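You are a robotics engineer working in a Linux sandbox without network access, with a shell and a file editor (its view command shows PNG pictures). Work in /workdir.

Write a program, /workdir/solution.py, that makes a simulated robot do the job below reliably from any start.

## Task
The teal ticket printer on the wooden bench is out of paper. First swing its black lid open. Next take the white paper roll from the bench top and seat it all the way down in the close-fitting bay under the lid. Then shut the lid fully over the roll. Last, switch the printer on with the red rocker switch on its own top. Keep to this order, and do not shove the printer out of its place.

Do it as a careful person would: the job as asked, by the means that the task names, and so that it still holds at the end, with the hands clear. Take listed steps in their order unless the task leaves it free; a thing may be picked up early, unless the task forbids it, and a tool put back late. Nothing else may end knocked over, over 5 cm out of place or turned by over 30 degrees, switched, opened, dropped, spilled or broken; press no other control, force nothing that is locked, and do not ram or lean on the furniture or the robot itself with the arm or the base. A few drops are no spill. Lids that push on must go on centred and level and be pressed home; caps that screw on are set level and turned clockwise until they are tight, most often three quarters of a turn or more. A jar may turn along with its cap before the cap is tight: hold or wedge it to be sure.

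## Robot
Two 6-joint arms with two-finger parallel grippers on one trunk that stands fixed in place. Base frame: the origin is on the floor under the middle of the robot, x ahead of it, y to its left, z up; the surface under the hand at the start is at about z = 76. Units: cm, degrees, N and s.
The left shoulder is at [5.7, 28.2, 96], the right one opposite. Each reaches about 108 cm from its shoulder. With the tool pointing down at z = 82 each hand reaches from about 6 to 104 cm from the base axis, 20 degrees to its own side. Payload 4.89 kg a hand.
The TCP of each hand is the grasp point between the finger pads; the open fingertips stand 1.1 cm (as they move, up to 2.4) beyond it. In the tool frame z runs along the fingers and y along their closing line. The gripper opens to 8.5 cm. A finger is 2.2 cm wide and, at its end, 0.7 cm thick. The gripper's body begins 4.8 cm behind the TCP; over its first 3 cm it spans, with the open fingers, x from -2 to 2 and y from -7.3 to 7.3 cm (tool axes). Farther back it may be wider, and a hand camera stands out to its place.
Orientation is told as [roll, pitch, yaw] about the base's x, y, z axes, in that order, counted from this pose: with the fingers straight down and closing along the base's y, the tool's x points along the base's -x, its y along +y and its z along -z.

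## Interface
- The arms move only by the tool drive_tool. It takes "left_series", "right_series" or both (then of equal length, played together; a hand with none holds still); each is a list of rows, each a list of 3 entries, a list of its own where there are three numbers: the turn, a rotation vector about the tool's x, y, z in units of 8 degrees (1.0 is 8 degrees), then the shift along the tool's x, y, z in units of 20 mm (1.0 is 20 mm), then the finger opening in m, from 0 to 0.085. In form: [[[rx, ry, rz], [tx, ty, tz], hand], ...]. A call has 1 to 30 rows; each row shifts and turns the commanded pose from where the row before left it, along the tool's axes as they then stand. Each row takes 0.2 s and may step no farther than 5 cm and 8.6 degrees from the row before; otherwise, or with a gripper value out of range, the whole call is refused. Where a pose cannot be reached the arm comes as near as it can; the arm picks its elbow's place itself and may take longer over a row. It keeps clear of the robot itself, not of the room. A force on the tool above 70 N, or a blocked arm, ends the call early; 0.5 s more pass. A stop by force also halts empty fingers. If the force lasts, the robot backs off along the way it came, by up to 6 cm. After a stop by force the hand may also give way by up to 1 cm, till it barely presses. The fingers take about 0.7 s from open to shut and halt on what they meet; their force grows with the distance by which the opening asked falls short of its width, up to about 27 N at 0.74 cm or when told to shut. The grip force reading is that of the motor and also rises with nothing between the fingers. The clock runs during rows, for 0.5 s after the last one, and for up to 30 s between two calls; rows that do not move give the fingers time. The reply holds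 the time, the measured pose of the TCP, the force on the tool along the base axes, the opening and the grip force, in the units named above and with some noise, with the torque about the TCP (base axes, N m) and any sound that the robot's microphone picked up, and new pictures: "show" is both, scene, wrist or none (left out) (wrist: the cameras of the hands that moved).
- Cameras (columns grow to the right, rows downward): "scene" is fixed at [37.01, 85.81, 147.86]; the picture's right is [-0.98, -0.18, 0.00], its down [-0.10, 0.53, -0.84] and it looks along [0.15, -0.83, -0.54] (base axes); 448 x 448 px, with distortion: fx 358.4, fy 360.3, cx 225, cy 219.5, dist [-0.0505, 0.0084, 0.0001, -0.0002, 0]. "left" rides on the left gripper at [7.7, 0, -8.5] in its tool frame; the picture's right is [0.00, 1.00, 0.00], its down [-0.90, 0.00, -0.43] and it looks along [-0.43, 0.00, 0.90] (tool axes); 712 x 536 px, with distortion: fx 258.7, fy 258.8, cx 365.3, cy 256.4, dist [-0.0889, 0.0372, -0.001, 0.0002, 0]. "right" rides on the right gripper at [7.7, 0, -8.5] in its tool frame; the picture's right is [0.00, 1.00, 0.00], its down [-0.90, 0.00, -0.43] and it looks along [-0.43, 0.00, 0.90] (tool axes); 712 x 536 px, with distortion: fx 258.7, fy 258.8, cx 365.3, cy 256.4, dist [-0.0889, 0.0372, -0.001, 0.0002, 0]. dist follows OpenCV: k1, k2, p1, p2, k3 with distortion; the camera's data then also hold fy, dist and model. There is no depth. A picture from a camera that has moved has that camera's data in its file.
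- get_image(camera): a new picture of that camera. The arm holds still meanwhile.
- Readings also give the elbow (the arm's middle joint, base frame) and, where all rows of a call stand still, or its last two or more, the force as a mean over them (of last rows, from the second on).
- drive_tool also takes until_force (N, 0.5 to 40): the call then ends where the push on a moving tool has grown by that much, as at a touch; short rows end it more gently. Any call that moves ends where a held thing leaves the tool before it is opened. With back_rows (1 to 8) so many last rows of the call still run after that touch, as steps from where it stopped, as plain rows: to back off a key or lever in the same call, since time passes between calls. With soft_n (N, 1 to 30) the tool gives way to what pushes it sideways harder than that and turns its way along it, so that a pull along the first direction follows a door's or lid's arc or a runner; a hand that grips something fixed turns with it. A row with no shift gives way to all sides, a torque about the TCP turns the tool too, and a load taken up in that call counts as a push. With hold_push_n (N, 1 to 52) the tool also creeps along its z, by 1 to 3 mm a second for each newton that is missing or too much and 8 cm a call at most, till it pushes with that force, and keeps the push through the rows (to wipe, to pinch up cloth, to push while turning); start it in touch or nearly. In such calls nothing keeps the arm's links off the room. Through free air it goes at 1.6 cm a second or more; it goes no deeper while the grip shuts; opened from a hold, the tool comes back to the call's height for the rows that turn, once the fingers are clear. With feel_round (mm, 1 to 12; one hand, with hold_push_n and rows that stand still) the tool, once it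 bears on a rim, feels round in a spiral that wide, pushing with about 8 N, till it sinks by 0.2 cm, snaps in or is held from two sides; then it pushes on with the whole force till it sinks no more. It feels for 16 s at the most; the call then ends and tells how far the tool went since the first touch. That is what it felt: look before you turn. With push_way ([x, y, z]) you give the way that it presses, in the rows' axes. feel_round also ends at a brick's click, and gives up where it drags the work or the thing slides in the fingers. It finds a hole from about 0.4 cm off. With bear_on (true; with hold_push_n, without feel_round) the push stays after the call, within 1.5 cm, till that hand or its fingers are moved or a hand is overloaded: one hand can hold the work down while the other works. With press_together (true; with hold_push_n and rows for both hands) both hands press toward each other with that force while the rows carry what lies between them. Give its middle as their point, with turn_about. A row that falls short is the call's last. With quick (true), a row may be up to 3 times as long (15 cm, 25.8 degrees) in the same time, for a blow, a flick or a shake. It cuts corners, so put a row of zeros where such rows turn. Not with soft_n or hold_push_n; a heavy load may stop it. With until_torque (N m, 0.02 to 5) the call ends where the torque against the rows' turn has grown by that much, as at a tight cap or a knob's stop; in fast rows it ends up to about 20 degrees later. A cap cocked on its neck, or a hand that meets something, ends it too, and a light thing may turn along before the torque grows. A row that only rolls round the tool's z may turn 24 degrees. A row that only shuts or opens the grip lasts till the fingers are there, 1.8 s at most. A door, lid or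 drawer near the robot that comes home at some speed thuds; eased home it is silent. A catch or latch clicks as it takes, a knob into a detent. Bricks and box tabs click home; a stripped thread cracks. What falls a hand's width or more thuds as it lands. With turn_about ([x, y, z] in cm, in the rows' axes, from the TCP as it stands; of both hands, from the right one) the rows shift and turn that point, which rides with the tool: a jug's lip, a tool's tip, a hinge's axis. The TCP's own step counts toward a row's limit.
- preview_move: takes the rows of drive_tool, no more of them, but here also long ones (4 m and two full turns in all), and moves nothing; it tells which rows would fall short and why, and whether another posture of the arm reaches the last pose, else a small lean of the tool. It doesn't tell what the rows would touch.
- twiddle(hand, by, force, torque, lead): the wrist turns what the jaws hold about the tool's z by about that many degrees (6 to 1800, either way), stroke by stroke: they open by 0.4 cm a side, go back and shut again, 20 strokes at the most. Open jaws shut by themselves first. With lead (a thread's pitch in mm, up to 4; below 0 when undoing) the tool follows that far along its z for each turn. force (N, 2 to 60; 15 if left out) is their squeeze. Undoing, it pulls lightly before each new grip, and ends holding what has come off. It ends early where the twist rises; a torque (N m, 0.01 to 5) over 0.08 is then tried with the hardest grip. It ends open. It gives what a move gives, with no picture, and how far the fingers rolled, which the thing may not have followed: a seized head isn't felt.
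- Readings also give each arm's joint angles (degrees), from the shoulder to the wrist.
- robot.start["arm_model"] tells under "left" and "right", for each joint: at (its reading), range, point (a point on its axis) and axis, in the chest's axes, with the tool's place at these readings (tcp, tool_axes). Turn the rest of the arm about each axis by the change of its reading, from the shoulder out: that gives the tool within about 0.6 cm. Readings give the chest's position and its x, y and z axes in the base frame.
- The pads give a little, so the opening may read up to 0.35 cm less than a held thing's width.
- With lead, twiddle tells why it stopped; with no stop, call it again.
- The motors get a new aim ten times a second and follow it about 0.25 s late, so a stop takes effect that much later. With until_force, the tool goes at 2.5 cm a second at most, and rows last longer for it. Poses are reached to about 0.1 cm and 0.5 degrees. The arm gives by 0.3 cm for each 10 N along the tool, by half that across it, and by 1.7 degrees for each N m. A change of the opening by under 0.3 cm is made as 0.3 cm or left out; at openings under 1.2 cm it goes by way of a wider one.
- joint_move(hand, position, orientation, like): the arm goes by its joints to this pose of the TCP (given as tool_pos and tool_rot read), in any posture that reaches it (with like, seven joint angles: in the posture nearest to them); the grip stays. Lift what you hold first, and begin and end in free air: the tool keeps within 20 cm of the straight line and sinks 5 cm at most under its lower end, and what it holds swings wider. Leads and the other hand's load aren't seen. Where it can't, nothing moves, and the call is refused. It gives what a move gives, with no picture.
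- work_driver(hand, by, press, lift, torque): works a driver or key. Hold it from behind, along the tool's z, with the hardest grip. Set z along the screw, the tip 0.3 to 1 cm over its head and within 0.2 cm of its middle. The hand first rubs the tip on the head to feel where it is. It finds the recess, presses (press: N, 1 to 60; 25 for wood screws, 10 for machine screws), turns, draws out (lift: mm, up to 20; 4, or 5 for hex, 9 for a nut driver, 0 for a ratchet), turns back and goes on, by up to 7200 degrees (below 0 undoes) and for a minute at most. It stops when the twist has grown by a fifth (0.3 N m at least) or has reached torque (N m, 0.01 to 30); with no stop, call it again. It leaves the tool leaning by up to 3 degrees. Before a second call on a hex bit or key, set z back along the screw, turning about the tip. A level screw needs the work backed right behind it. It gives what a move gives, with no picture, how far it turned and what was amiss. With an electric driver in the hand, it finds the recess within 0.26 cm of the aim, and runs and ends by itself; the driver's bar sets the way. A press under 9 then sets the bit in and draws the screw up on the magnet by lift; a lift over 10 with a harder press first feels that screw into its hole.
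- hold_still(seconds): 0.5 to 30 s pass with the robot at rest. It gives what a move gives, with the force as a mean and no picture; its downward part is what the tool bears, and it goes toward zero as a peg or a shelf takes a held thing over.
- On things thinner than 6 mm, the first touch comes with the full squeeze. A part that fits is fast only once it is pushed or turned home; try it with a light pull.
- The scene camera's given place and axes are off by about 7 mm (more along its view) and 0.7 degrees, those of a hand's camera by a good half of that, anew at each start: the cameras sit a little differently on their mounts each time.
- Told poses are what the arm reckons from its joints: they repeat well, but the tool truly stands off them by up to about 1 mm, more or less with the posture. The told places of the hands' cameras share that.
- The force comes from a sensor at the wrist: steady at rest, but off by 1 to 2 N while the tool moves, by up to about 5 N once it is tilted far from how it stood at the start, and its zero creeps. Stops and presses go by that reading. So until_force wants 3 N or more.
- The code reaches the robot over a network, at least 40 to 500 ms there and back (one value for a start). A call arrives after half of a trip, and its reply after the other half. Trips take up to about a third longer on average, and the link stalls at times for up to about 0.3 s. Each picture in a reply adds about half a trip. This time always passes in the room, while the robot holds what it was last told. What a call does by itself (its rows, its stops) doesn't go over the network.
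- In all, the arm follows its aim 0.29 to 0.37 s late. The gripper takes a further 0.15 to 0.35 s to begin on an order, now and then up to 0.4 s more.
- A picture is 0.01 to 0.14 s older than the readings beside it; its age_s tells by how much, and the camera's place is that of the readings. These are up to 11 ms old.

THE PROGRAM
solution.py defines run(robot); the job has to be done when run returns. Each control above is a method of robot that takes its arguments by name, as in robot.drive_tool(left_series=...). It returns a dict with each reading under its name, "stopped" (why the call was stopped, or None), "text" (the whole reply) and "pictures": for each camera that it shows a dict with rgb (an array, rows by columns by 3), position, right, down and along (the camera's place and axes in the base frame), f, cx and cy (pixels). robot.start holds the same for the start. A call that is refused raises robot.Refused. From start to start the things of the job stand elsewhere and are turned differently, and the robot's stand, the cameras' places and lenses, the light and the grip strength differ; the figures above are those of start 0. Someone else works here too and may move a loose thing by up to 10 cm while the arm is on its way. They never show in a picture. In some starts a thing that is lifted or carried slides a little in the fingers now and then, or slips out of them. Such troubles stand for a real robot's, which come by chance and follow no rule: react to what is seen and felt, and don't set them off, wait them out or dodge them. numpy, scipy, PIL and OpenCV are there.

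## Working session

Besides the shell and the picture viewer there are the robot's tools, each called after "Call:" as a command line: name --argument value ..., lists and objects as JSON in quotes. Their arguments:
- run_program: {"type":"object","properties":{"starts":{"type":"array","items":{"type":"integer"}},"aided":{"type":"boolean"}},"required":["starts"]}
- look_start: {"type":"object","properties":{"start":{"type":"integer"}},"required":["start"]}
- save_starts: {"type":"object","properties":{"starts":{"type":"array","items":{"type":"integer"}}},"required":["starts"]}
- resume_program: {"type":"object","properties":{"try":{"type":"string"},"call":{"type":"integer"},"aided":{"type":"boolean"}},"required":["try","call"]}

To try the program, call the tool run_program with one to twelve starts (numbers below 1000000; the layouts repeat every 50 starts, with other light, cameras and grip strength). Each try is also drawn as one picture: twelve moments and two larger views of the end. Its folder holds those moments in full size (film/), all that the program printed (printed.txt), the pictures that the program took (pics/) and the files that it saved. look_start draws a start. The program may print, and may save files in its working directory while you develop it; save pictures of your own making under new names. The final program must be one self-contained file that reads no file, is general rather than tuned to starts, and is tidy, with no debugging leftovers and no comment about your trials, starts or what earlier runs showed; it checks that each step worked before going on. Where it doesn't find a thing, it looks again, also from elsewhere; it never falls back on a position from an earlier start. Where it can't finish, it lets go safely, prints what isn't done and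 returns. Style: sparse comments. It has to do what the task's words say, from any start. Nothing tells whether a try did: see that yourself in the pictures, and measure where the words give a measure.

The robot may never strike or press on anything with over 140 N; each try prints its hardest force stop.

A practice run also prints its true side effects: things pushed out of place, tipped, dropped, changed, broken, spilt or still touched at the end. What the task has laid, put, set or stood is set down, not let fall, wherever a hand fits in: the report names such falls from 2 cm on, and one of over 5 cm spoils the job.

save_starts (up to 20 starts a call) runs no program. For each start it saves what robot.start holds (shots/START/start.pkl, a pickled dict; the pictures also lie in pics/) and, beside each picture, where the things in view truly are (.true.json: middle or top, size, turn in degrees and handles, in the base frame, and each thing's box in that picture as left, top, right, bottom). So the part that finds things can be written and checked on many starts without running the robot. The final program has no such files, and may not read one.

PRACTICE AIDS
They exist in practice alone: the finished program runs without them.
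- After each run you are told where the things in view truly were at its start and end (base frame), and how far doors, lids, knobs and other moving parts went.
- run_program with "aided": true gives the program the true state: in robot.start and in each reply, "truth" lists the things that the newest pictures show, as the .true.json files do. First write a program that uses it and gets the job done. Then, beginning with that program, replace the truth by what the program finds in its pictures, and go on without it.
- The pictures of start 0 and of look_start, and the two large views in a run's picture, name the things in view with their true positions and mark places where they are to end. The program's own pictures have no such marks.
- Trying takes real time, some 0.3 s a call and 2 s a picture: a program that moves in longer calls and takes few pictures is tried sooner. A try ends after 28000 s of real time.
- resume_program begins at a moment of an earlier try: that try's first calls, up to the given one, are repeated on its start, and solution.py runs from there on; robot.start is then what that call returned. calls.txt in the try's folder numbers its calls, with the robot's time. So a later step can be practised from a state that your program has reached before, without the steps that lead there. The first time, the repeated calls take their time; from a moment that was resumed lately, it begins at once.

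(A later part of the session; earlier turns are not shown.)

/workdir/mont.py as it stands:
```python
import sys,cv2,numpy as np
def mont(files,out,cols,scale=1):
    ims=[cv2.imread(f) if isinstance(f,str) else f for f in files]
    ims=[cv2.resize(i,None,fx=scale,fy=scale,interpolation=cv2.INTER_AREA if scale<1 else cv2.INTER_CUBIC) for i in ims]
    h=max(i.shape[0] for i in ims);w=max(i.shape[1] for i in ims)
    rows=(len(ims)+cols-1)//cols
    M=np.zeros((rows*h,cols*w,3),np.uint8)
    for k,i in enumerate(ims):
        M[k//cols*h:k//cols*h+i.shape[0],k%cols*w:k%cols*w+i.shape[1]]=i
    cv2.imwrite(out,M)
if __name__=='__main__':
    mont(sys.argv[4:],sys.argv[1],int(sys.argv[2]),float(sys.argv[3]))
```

Call:
run_program --starts '[15]' --aided true

```text
start 15: the program ran to its end; ended at 142 s after 67 calls; force stops 1, the hardest at 91 N; side effects: none; picture: runs/009_start15/film.png
truly, at the start (base frame, cm): printer lid middle [93.8, 9.6, 85.4], turned to -0.0 degrees (shut 0.0, open 100.0); ticket roll middle [41.4, -35.5, 79.4], turned 45.0 degrees; printer switch middle [84.0, 11.1, 85.0], turned to 9.0 degrees (shut 9.0, open -9.0); stock card middle [57.5, -25.0, 76.0], turned -87.0 degrees; ink pad middle [70.0, -18.0, 76.8], turned -90.0 degrees; rubber stamp middle [72.0, -29.5, 79.9], turned 0.0 degrees
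truly, at the end (base frame, cm): printer lid middle [94.3, 9.5, 85.4], turned to -0.0 degrees (shut 0.0, open 100.0); ticket roll middle [93.9, 9.1, 80.6], turned 38.0 degrees; printer switch middle [84.5, 10.6, 85.0], turned to -9.0 degrees (shut 9.0, open -9.0); print key middle [86.6, 3.9, 84.9], slid to -0.0 (shut 0.0, open 0.2); ticket printer middle [90.2, 8.2, 80.4], turned -72.0 degrees; ticket printer cord middle [107.9, 8.3, 80.6]; ticket printer plug middle [113.8, 8.5, 90.0], turned -90.0 degrees; turntable switch middle [81.9, -18.0, 78.8], turned to 9.0 degrees (shut 9.0, open -9.0); data cable middle [95.5, 27.2, 76.5]; turntable plate middle [95.0, -18.0, 80.0], turned to -0.0 degrees (shut 0.0, open 360.0); display turntable middle [92.5, -18.0, 77.7], turned -90.0 degrees; ink pad middle [70.0, -18.0, 76.8], turned -90.0 degrees; price checker plug middle [113.8, 36.0, 90.0], turned -90.0 degrees; rubber stamp middle [72.0, -29.5, 79.9], turned 0.0 degrees; price checker switch middle [104.2, 40.5, 80.7], turned to 9.0 degrees (shut 9.0, open -9.0)
truly, parts that move: printer lid turns from 0 (shut) to 100 (open) degrees: -0 at the start, -0 to 100 on the way, -0 at the end; printer switch turns from 9 (shut) to -9 (open) degrees: 9 at the start, -9 to 9 on the way, -9 at the end; print key slides from 0 (shut) to 2 (open) mm: -0 at the start, -0 to -0 on the way, -0 at the end; turntable switch turns from 9 (shut) to -9 (open) degrees: 9 at the start, 9 to 9 on the way, 9 at the end; turntable plate turns from 0 (shut) to 360 (open) degrees: -0 at the start, -0 to -0 on the way, -0 at the end; price checker switch turns from 9 (shut) to -9 (open) degrees: 9 at the start, 9 to 9 on the way, 9 at the end; top right bench drawer slides from 0 (shut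) to 420 (open) mm: 0 at the start, 0 to 0 on the way, 0 at the end
t at 91 N']
      T printer lid [94.3, 9.5, 85.4] -0.0 None
      T printer switch [84.5, 10.6, 85.0] 9.0 None
[] t=130.0 p=[84.6, 11.29, 89.02] r=[-0.1, -30.0, 15.0] F=[1.0, 0.3, 0.1] M=[-0.03, 0.14, 0.0] w=0.0 g=25.8 err=[ 0.01 -0.   -0.01] stop=False
     ['stops so far: 1, the hardest at 91 N']
[touch] t=132.1 p=[84.62, 11.28, 88.07] r=[0.0, -29.8, 15.0] F=[0.7, 1.2, 0.5] M=[-0.14, 0.12, -0.07] w=0.0 g=22.3 err=[0. 0. 0.] stop=True
     ['stops so far: 1, the hardest at 91 N', "stopped in row 7 (left hand): the force on the tool changed by as much as was asked; the commanded pose now lies on the row's line, as far along as the tool got"]
   sw at [-14.38   3.98   0.04]
[push] t=133.0 p=[84.62, 11.28, 88.06] r=[-0.1, -29.9, 15.0] F=[1.4, 1.4, 2.2] M=[-0.15, 0.1, -0.07] w=0.0 g=22.2 err=[0.   0.   0.14] stop=False
     ['stops so far: 1, the hardest at 91 N']
   sw at [-14.38   3.97   0.03]
[push] t=133.9 p=[84.62, 11.28, 88.06] r=[-0.1, -30.0, 15.1] F=[1.0, 1.8, 5.4] M=[-0.13, 0.1, -0.08] w=0.0 g=22.0 err=[0.   0.   0.29] stop=False
     ['stops so far: 1, the hardest at 91 N']
   sw at [-14.37   3.98   0.03]
[push] t=134.8 p=[84.61, 11.28, 88.05] r=[-0.1, -30.2, 15.1] F=[1.0, 1.7, 7.0] M=[-0.09, 0.12, -0.06] w=0.0 g=22.0 err=[-0.01  0.    0.43] stop=False
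     ['stops so far: 1, the hardest at 91 N']
   sw at [-14.37   3.98   0.02]
[push] t=135.7 p=[84.61, 11.28, 88.05] r=[-0.1, -30.3, 15.1] F=[0.6, 2.1, 10.5] M=[-0.11, 0.16, -0.07] w=0.0 g=22.0 err=[-0.01  0.    0.58] stop=False
     ['stops so far: 1, the hardest at 91 N']
   sw at [-14.37   3.98   0.02]
[push] t=136.6 p=[84.61, 11.28, 88.04] r=[-0.2, -30.4, 15.1] F=[0.3, 2.2, 11.9] M=[-0.09, 0.13, -0.07] w=0.0 g=22.0 err=[-0.01  0.    0.72] stop=False
     ['stops so far: 1, the hardest at 91 N']
   sw at [-1.436e+01  3.970e+00  1.000e-02]
[push] t=137.5 p=[84.69, 11.31, 87.87] r=[-0.2, -30.6, 15.2] F=[3.0, 2.1, 11.9] M=[-0.05, 0.04, -0.04] w=0.0 g=22.4 err=[0.07 0.03 0.7 ] stop=False
     ['heard: click', 'stops so far: 1, the hardest at 91 N']
   sw at [-14.27   3.98  -0.16]
[H] t=139.5 p=[84.62, 11.39, 93.0] r=[-0.1, -30.0, 15.1] F=[0.9, 1.1, 0.2] M=[-0.15, 0.12, -0.08] w=0.0 g=26.3 err=[ 0.03  0.1  -0.03] stop=False
     ['stops so far: 1, the hardest at 91 N']
      T printer switch [84.5, 10.6, 85.0] -9.0 None
[I] t=141.4 p=[83.38, 6.88, 96.43] r=[-0.1, -9.8, 15.2] F=[0.5, 0.0, 0.1] M=[0.0, 0.06, -0.01] w=8.53 g=0.0 err=[0.03 0.06 0.03] stop=False
     ['stops so far: 1, the hardest at 91 N']
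```

```bash
cd /workdir; d=$(ls -d runs/* | tail -1); cat $d/printed.txt | cut -c1-220
```

```text
[A] t=2.7 p=[83.33, 6.76, 96.38] r=[0.3, -9.8, 15.0] F=[0.6, 0.3, -0.1] M=[-0.05, 0.07, -0.01] w=8.53 g=0.1 err=[-0.02 -0.06 -0.02] stop=False
[B] t=6.1 p=[90.84, 5.74, 94.39] r=[0.1, -14.9, -75.0] F=[0.3, -0.3, 0.9] M=[0.03, 0.04, -0.01] w=8.53 g=0.2 err=[-0.05  0.01 -0.01] stop=False
[C] t=9.4 p=[82.36, 6.57, 96.34] r=[0.0, 14.7, -165.0] F=[0.5, 0.1, 0.4] M=[-0.01, 0.08, 0.0] w=8.53 g=0.0 err=[-0.02  0.01 -0.06] stop=False
[a] t=11.2 p=[87.75, 8.05, 92.72] r=[-0.1, 14.8, -165.0] F=[0.1, -0.1, 0.0] M=[0.02, 0.04, -0.01] w=6.04 g=0.0 err=[-0.01  0.05 -0.08] stop=False
[b] t=13.5 p=[88.78, 8.29, 88.83] r=[-0.1, 14.8, -165.0] F=[0.5, 0.3, -0.2] M=[-0.04, 0.07, -0.02] w=6.04 g=0.0 err=[ 0.02  0.02 -0.11] stop=False
[r0] t=16.5 p=[78.71, -0.43, 94.8] r=[-0.1, -54.7, 55.1] F=[-0.5, 0.5, -1.5] M=[0.17, -0.18, -0.1] w=0.0 g=25.5 err=[-0.06  0.01 -0.01] stop=False
[r1] t=18.4 p=[83.42, 6.29, 88.12] r=[0.0, -54.9, 55.0] F=[-0.5, -0.5, -1.2] M=[0.21, -0.15, -0.02] w=0.0 g=26.1 err=[-0.05  0.01  0.04] stop=False
[r2] t=20.3 p=[83.48, 6.27, 86.99] r=[0.0, -54.9, 55.0] F=[0.1, -0.1, -0.4] M=[0.19, -0.11, -0.01] w=0.0 g=22.0 err=[0. 0. 0.] stop=True
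     ["stopped in row 6 (right hand): the force on the tool changed by as much as was asked; the commanded pose now lies on the row's line, as far along as the tool got"]
[press] t=22.0 p=[83.43, 6.24, 86.95] r=[-0.9, -56.3, 55.8] F=[-1.9, 0.0, 24.4] M=[0.39, -0.27, -0.11] w=0.0 g=22.2 err=[-0.05 -0.03 -0.04] stop=False
[jaws] t=24.3 p=[88.69, 8.24, 88.96] r=[0.0, 15.0, -165.0] F=[0.6, -2.7, 0.3] M=[-0.19, -0.07, -0.04] w=4.0 g=31.8 err=[-0.07 -0.03  0.02] stop=False
[pop2] t=25.4 p=[88.7, 8.24, 88.98] r=[-0.1, 14.7, -165.0] F=[-1.7, -1.7, -5.8] M=[-0.32, -0.03, -0.05] w=4.0 g=32.1 err=[-0.13 -0.05 -0.36] stop=False
[pop3] t=26.3 p=[88.82, 8.25, 89.68] r=[0.0, 14.8, -164.9] F=[0.7, -1.1, -0.6] M=[0.01, 0.08, 0.05] w=4.0 g=31.9 err=[-0.05 -0.05  0.14] stop=False
[pop4] t=27.2 p=[88.83, 8.26, 89.72] r=[0.0, 14.6, -164.9] F=[-1.3, -0.7, -1.4] M=[-0.3, 0.14, -0.19] w=4.0 g=31.8 err=[-0.08 -0.05 -0.02] stop=False
[pop5] t=28.1 p=[88.87, 8.26, 89.86] r=[0.0, 14.6, -164.9] F=[-2.3, -0.9, -1.4] M=[-0.39, 0.05, -0.2] w=4.0 g=31.9 err=[-0.09 -0.06 -0.08] stop=False
[pop6] t=29.1 p=[88.92, 8.28, 90.09] r=[0.0, 14.6, -164.9] F=[-0.8, -0.8, -2.4] M=[-0.31, 0.18, -0.05] w=4.0 g=31.2 err=[-0.09 -0.06 -0.05] stop=False
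[pop8] t=30.2 p=[89.03, 8.32, 90.54] r=[0.0, 14.6, -164.9] F=[-0.4, -1.5, -1.7] M=[0.04, 0.23, 0.06] w=4.0 g=31.3 err=[-0.08 -0.04  0.01] stop=False
[pop10] t=31.3 p=[89.14, 8.36, 90.91] r=[0.0, 14.6, -164.9] F=[-0.2, -1.4, -1.6] M=[0.23, 0.24, 0.12] w=4.0 g=31.6 err=[-0.09 -0.04 -0.01] stop=False
[phi40] t=33.8 p=[92.39, 9.24, 96.03] r=[0.1, 14.5, -164.9] F=[-2.6, -2.1, -0.1] M=[-0.2, 0.26, 0.08] w=4.0 g=31.6 err=[-0.1  -0.03  0.09] stop=False
[phi70] t=36.3 p=[97.19, 10.52, 98.51] r=[-0.1, 29.7, -165.0] F=[-1.4, -1.3, -2.3] M=[-0.29, 0.31, 0.03] w=4.0 g=31.3 err=[-0.09 -0.03 -0.08] stop=False
[phi98] t=39.0 p=[102.23, 11.9, 98.43] r=[0.2, 44.3, -164.9] F=[-0.9, -1.9, 0.8] M=[-0.18, 0.5, -0.04] w=4.0 g=31.8 err=[-0.1  -0.01  0.26] stop=False
[jaws] t=40.7 p=[102.28, 11.93, 98.28] r=[-0.1, 44.8, -165.1] F=[1.7, 2.2, 2.6] M=[-0.25, 0.12, -0.09] w=6.08 g=0.5 err=[-0.05  0.02  0.11] stop=False
[back] t=42.7 p=[98.99, 11.04, 101.6] r=[-0.3, 44.8, -165.2] F=[1.5, 1.2, 0.1] M=[-0.13, 0.16, -0.09] w=6.08 g=0.1 err=[ 0.07  0.05 -0.11] stop=False
      T printer lid [100.5, 11.4, 91.5] 96.0 None
[] t=43.7 p=[83.51, 6.21, 89.44] r=[-0.1, -55.2, 55.2] F=[0.0, -0.1, -2.0] M=[0.25, -0.16, -0.03] w=0.0 g=25.9 err=[ 0.03 -0.06 -1.55] stop=False
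[park] t=49.4 p=[44.85, -54.78, 132.15] r=[0.1, 0.0, -0.2] F=[0.6, 0.1, -0.1] M=[0.0, 0.09, 0.0] w=0.0 g=25.8 err=[-0.15  0.22  0.15] stop=False
[D] t=52.6 p=[95.22, 8.54, 99.93] r=[15.3, 9.6, -117.4] F=[1.0, 0.8, 0.0] M=[-0.1, 0.13, -0.06] w=8.53 g=0.1 err=[3.37 2.55 1.53] stop=False
     ['left hand out of reach, approached as far as the arm can: row 8 (row 8: joint 3 at its end (1 is at the shoulder); short by 0.3 cm and 4.0 degrees)']
      T printer lid [100.5, 11.4, 91.5] 96.0 None
[roll0] t=56.8 p=[38.1, 22.69, 76.7] r=[20.7, 6.9, -109.0] F=[9.9, -1.1, 14.7] M=[-0.06, 0.52, -0.02] w=8.08 g=0.0 err=[  0.4   50.09 -24.23] stop=False
      T ticket roll [41.4, -35.5, 79.4] None 0
[roll1] t=57.9 p=[38.08, 22.69, 76.93] r=[19.5, 6.2, -108.9] F=[3.0, -4.3, 14.7] M=[-0.02, 0.49, 0.07] w=8.16 g=0.0 err=[0. 0. 0.] stop=True
     ['stops so far: 1, the hardest at 91 N', 'stopped in row 2 (left hand): the force on the tool passed its limit at 91 N (the readings are from after the stop); the commanded pose is now the measured one']
      T ticket roll [41.4, -35.5, 79.4] None 0
[roll2] t=61.8 p=[39.85, -32.77, 87.38] r=[0.9, -24.6, -65.9] F=[1.0, 0.6, 1.5] M=[-0.01, 0.18, -0.08] w=8.53 g=0.0 err=[-0.31  0.01 -0.86] stop=False
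     ['stops so far: 1, the hardest at 91 N']
      T ticket roll [41.4, -35.5, 79.4] None 0
[down] t=65.0 p=[40.99, -35.04, 81.94] r=[0.5, -24.8, -65.7] F=[1.1, -0.8, 1.6] M=[0.17, 0.19, -0.03] w=8.53 g=0.0 err=[-0.22  0.05 -0.86] stop=False
     ['stops so far: 1, the hardest at 91 N']
      T ticket roll [41.4, -35.5, 79.4] None 0
[jaws] t=67.0 p=[41.02, -35.02, 81.99] r=[0.5, -24.8, -65.7] F=[0.5, 0.0, 1.8] M=[0.09, 0.14, -0.04] w=6.28 g=32.0 err=[-0.19  0.07 -0.81] stop=False
     ['stops so far: 1, the hardest at 91 N']
[lift] t=68.3 p=[41.05, -35.01, 84.96] r=[0.5, -24.8, -65.7] F=[0.9, -0.1, -1.0] M=[0.04, 0.12, -0.05] w=6.28 g=31.6 err=[-0.16  0.08 -0.84] stop=False
     ['stops so far: 1, the hardest at 91 N']
      T ticket roll [41.3, -35.5, 82.4] None 0
[front] t=72.5 p=[70.66, 3.44, 85.49] r=[0.6, -24.8, -75.4] F=[0.7, -1.1, -1.0] M=[0.16, 0.1, -0.01] w=6.28 g=31.8 err=[-0.13 -0.02 -0.31] stop=False
     ['stops so far: 1, the hardest at 91 N']
      T ticket roll [70.8, 2.9, 82.9] None 0
[over] t=76.3 p=[93.11, 9.8, 92.59] r=[0.6, -24.8, -75.4] F=[0.2, -0.3, -0.2] M=[0.08, 0.03, -0.02] w=6.28 g=31.4 err=[-0.17 -0.15 -0.11] stop=False
     ['stops so far: 1, the hardest at 91 N']
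      T ticket roll [93.3, 9.2, 90.0] None 0
[seat] t=81.1 p=[93.23, 9.79, 83.17] r=[0.7, -24.9, -75.4] F=[-0.6, -0.6, 4.2] M=[0.19, 0.13, -0.01] w=6.28 g=32.0 err=[-0.05 -0.16  0.17] stop=False
     ['stops so far: 1, the hardest at 91 N']
      T ticket roll [93.4, 9.2, 80.6] None 0
   seat at [-6.69  0.31 -2.23]
[jaws] t=83.3 p=[93.08, 9.68, 83.09] r=[0.7, -24.8, -75.3] F=[-3.4, -2.5, 0.2] M=[0.12, 0.05, 0.03] w=6.84 g=0.0 err=[-0.2  -0.27  0.09] stop=False
     ['stops so far: 1, the hardest at 91 N']
      T ticket roll [93.4, 9.3, 80.6] None 0
[up] t=86.9 p=[93.18, 9.71, 89.88] r=[0.6, -24.8, -75.3] F=[0.8, -0.2, 1.2] M=[0.08, 0.12, -0.04] w=6.92 g=0.1 err=[-0.1  -0.24 -0.12] stop=False
     ['stops so far: 1, the hardest at 91 N']
[E] t=89.0 p=[91.77, 5.79, 98.25] r=[0.6, -24.8, -75.3] F=[0.2, 0.1, 0.8] M=[0.02, 0.04, -0.01] w=8.53 g=0.1 err=[-0.08 -0.2  -0.15] stop=False
     ['stops so far: 1, the hardest at 91 N']
      T ticket roll [93.5, 9.3, 80.6] None 0
      T printer lid [101.0, 11.5, 91.5] 100.0 None
[pre] t=93.9 p=[99.19, 10.7, 101.53] r=[-0.5, 45.3, -165.5] F=[1.8, 1.1, 0.0] M=[-0.11, 0.2, -0.07] w=6.0 g=0.1 err=[-0.1  -0.39 -0.05] stop=False
     ['stops so far: 1, the hardest at 91 N']
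[at] t=96.4 p=[101.51, 11.32, 99.27] r=[-0.3, 45.4, -165.3] F=[1.9, 1.3, 1.4] M=[-0.12, 0.13, -0.05] w=6.0 g=0.1 err=[0. 0. 0.] stop=True
     ['stops so far: 1, the hardest at 91 N', "stopped in row 9 (left hand): the force on the tool changed by as much as was asked; the commanded pose now lies on the row's line, as far along as the tool got"]
[jaws] t=98.5 p=[101.41, 11.17, 99.57] r=[-0.1, 45.7, -165.2] F=[3.8, -1.8, 6.3] M=[-0.12, 0.0, -0.09] w=0.0 g=22.1 err=[-0.1  -0.15  0.3 ] stop=False
     ['stops so far: 1, the hardest at 91 N']
[phi70] t=101.2 p=[96.97, 10.12, 99.6] r=[0.8, 31.0, -164.7] F=[-1.5, -5.9, 17.3] M=[-0.26, 0.15, -0.09] w=0.0 g=21.7 err=[-0.31 -0.43  1.01] stop=False
     ['stops so far: 1, the hardest at 91 N']
[phi40] t=104.5 p=[92.07, 8.93, 96.46] r=[0.0, 14.9, -165.4] F=[0.5, 0.2, 0.5] M=[-0.05, 0.09, -0.01] w=0.0 g=26.0 err=[0. 0. 0.] stop=True
     ['stops so far: 1, the hardest at 91 N', 'stopped in row 9 (left hand): the held thing left the tool; the commanded pose is now the measured one']
[phi4] t=107.2 p=[89.04, 8.38, 90.22] r=[0.1, 15.2, -165.3] F=[2.2, 1.4, 8.5] M=[-0.1, 0.08, -0.03] w=0.0 g=22.4 err=[0.13 0.07 0.48] stop=False
     ['heard: click', 'stops so far: 1, the hardest at 91 N']
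[jaws] t=109.5 p=[89.02, 8.38, 90.21] r=[0.1, 15.2, -165.2] F=[0.9, 0.7, 0.0] M=[-0.08, 0.13, -0.02] w=6.0 g=0.0 err=[0.11 0.07 0.47] stop=False
     ['stops so far: 1, the hardest at 91 N']
[F] t=110.8 p=[82.41, 6.68, 96.25] r=[0.0, 15.2, -165.3] F=[0.9, 0.4, -0.6] M=[-0.05, 0.1, -0.02] w=6.0 g=0.1 err=[ 0.03  0.12 -0.15] stop=False
     ['stops so far: 1, the hardest at 91 N']
      T printer lid [94.3, 9.5, 85.4] -0.0 None
[] t=112.2 p=[91.03, 8.85, 91.95] r=[0.1, 14.8, -165.1] F=[0.9, 0.0, 0.0] M=[0.01, 0.1, 0.0] w=0.0 g=25.6 err=[ 0.01 -0.03 -0.05] stop=False
     ['stops so far: 1, the hardest at 91 N']
[] t=113.1 p=[91.05, 8.89, 89.96] r=[0.1, 15.0, -165.1] F=[1.1, 0.4, 0.5] M=[-0.07, 0.18, -0.01] w=0.0 g=25.7 err=[ 0.03  0.01 -0.04] stop=False
     ['stops so far: 1, the hardest at 91 N']
[touch] t=115.8 p=[91.04, 8.86, 88.46] r=[0.1, 15.0, -165.1] F=[-0.8, 0.7, 1.2] M=[-0.07, 0.0, -0.04] w=0.0 g=22.8 err=[0. 0. 0.] stop=True
     ['stops so far: 1, the hardest at 91 N', "stopped in row 10 (left hand): the force on the tool changed by as much as was asked; the commanded pose now lies on the row's line, as far along as the tool got"]
   lid at [-9.48 -0.02  0.46]
[push] t=116.7 p=[91.04, 8.86, 88.45] r=[0.1, 15.0, -165.1] F=[-0.3, 0.9, 3.3] M=[-0.06, 0.02, -0.04] w=0.0 g=22.3 err=[0.   0.   0.24] stop=False
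     ['stops so far: 1, the hardest at 91 N']
   lid at [-9.48 -0.02  0.45]
[push] t=117.6 p=[91.04, 8.86, 88.45] r=[0.2, 15.1, -165.1] F=[-1.2, 1.1, 8.2] M=[-0.04, 0.06, -0.03] w=0.0 g=21.9 err=[0.   0.   0.49] stop=False
     ['stops so far: 1, the hardest at 91 N']
   lid at [-9.48 -0.03  0.45]
[push] t=118.5 p=[91.04, 8.86, 88.44] r=[0.3, 15.1, -165.1] F=[-3.0, -0.1, 10.9] M=[-0.09, 0.08, -0.03] w=0.0 g=22.0 err=[0.   0.   0.73] stop=False
     ['stops so far: 1, the hardest at 91 N']
   lid at [-9.48 -0.03  0.44]
[push] t=119.4 p=[91.03, 8.86, 88.44] r=[0.3, 15.2, -165.1] F=[-2.3, 2.0, 15.6] M=[-0.07, 0.12, -0.06] w=0.0 g=22.0 err=[-0.01  0.    0.98] stop=False
     ['stops so far: 1, the hardest at 91 N']
   lid at [-9.49 -0.03  0.44]
[push] t=120.3 p=[91.03, 8.86, 88.43] r=[0.4, 15.2, -165.0] F=[-3.8, 0.6, 19.1] M=[-0.11, 0.18, -0.03] w=0.0 g=22.0 err=[-0.01  0.    1.22] stop=False
     ['stops so far: 1, the hardest at 91 N']
   lid at [-9.49 -0.03  0.43]
[push] t=121.3 p=[91.03, 8.86, 88.43] r=[0.4, 15.3, -165.0] F=[-4.8, 0.8, 23.9] M=[-0.08, 0.17, -0.02] w=0.0 g=22.4 err=[-0.01  0.    1.47] stop=False
     ['stops so far: 1, the hardest at 91 N']
   lid at [-9.48 -0.03  0.42]
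[] t=122.4 p=[91.09, 8.93, 93.97] r=[0.1, 15.0, -165.1] F=[0.4, 0.1, -0.4] M=[-0.01, 0.04, -0.02] w=0.0 g=25.9 err=[ 0.07  0.05 -0.03] stop=False
     ['stops so far: 1, the hardest at 91 N']
[] t=125.7 p=[86.29, 7.58, 96.34] r=[-0.2, -20.2, -74.8] F=[0.9, -0.6, 0.6] M=[0.09, 0.12, -0.04] w=0.0 g=25.8 err=[ 0.04 -0.02 -0.06] stop=False
     ['stops so far: 1, the hardest at 91 N']
[G] t=129.0 p=[84.62, 11.29, 93.03] r=[-0.2, -30.1, 15.2] F=[1.1, 1.3, -0.2] M=[-0.16, 0.12, -0.08] w=0.0 g=25.7 err=[ 0.03 -0.    0.  ] stop=False
     ['stops so far: 1, the hardest at 91 N']
      T printer lid [94.3, 9.5, 85.4] -0.0 None
      T printer switch [84.5, 10.6, 85.0] 9.0 None
[] t=130.0 p=[84.6, 11.29, 89.02] r=[-0.1, -30.0, 15.0] F=[1.0, 0.3, 0.1] M=[-0.03, 0.14, 0.0] w=0.0 g=25.8 err=[ 0.01 -0.   -0.01] stop=False
     ['stops so far: 1, the hardest at 91 N']
[touch] t=132.1 p=[84.62, 11.28, 88.07] r=[0.0, -29.8, 15.0] F=[0.7, 1.2, 0.5] M=[-0.14, 0.12, -0.07] w=0.0 g=22.3 err=[0. 0. 0.] stop=True
     ['stops so far: 1, the hardest at 91 N', "stopped in row 7 (left hand): the force on the tool changed by as much as was asked; the commanded pose now lies on the row's line, as far along as the tool got"]
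   sw at [-14.38   3.98   0.04]
[push] t=133.0 p=[84.62, 11.28, 88.06] r=[-0.1, -29.9, 15.0] F=[1.4, 1.4, 2.2] M=[-0.15, 0.1, -0.07] w=0.0 g=22.2 err=[0.   0.   0.14] stop=False
     ['stops so far: 1, the hardest at 91 N']
   sw at [-14.38   3.97   0.03]
[push] t=133.9 p=[84.62, 11.28, 88.06] r=[-0.1, -30.0, 15.1] F=[1.0, 1.8, 5.4] M=[-0.13, 0.1, -0.08] w=0.0 g=22.0 err=[0.   0.   0.29] stop=False
     ['stops so far: 1, the hardest at 91 N']
   sw at [-14.37   3.98   0.03]
[push] t=134.8 p=[84.61, 11.28, 88.05] r=[-0.1, -30.2, 15.1] F=[1.0, 1.7, 7.0] M=[-0.09, 0.12, -0.06] w=0.0 g=22.0 err=[-0.01  0.    0.43] stop=False
     ['stops so far: 1, the hardest at 91 N']
   sw at [-14.37   3.98   0.02]
[push] t=135.7 p=[84.61, 11.28, 88.05] r=[-0.1, -30.3, 15.1] F=[0.6, 2.1, 10.5] M=[-0.11, 0.16, -0.07] w=0.0 g=22.0 err=[-0.01  0.    0.58] stop=False
     ['stops so far: 1, the hardest at 91 N']
   sw at [-14.37   3.98   0.02]
[push] t=136.6 p=[84.61, 11.28, 88.04] r=[-0.2, -30.4, 15.1] F=[0.3, 2.2, 11.9] M=[-0.09, 0.13, -0.07] w=0.0 g=22.0 err=[-0.01  0.    0.72] stop=False
     ['stops so far: 1, the hardest at 91 N']
   sw at [-1.436e+01  3.970e+00  1.000e-02]
[push] t=137.5 p=[84.69, 11.31, 87.87] r=[-0.2, -30.6, 15.2] F=[3.0, 2.1, 11.9] M=[-0.05, 0.04, -0.04] w=0.0 g=22.4 err=[0.07 0.03 0.7 ] stop=False
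     ['heard: click', 'stops so far: 1, the hardest at 91 N']
   sw at [-14.27   3.98  -0.16]
[H] t=139.5 p=[84.62, 11.39, 93.0] r=[-0.1, -30.0, 15.1] F=[0.9, 1.1, 0.2] M=[-0.15, 0.12, -0.08] w=0.0 g=26.3 err=[ 0.03  0.1  -0.03] stop=False
     ['stops so far: 1, the hardest at 91 N']
      T printer switch [84.5, 10.6, 85.0] -9.0 None
[I] t=141.4 p=[83.38, 6.88, 96.43] r=[-0.1, -9.8, 15.2] F=[0.5, 0.0, 0.1] M=[0.0, 0.06, -0.01] w=8.53 g=0.0 err=[0.03 0.06 0.03] stop=False
     ['stops so far: 1, the hardest at 91 N']
```

```bash
cd /workdir; p=runs/009_start15/pics; ls $p/*_left.png | tr '\n' ' '; python3 mont.py v/a.png 4 0.7 $(ls $p/*_left.png | tail -n +2 | head -20)
```

```text
runs/009_start15/pics/000_left.png runs/009_start15/pics/001_left.png runs/009_start15/pics/002_left.png runs/009_start15/pics/004_left.png runs/009_start15/pics/029_left.png runs/009_start15/pics/033_left.png runs/009_start15/pics/034_left.png runs/009_start15/pics/035_left.png runs/009_start15/pics/036_left.png runs/009_start15/pics/037_left.png runs/009_start15/pics/038_left.png runs/009_start15/pics/040_left.png runs/009_start15/pics/041_left.png runs/009_start15/pics/043_left.png runs/009_start15/pics/044_left.png runs/009_start15/pics/045_left.png runs/009_start15/pics/048_left.png runs/009_start15/pics/049_left.png runs/009_start15/pics/059_left.png runs/009_start15/pics/073_left.png runs/009_start15/pics/084_left.png runs/009_start15/pics/085_left.png 
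```

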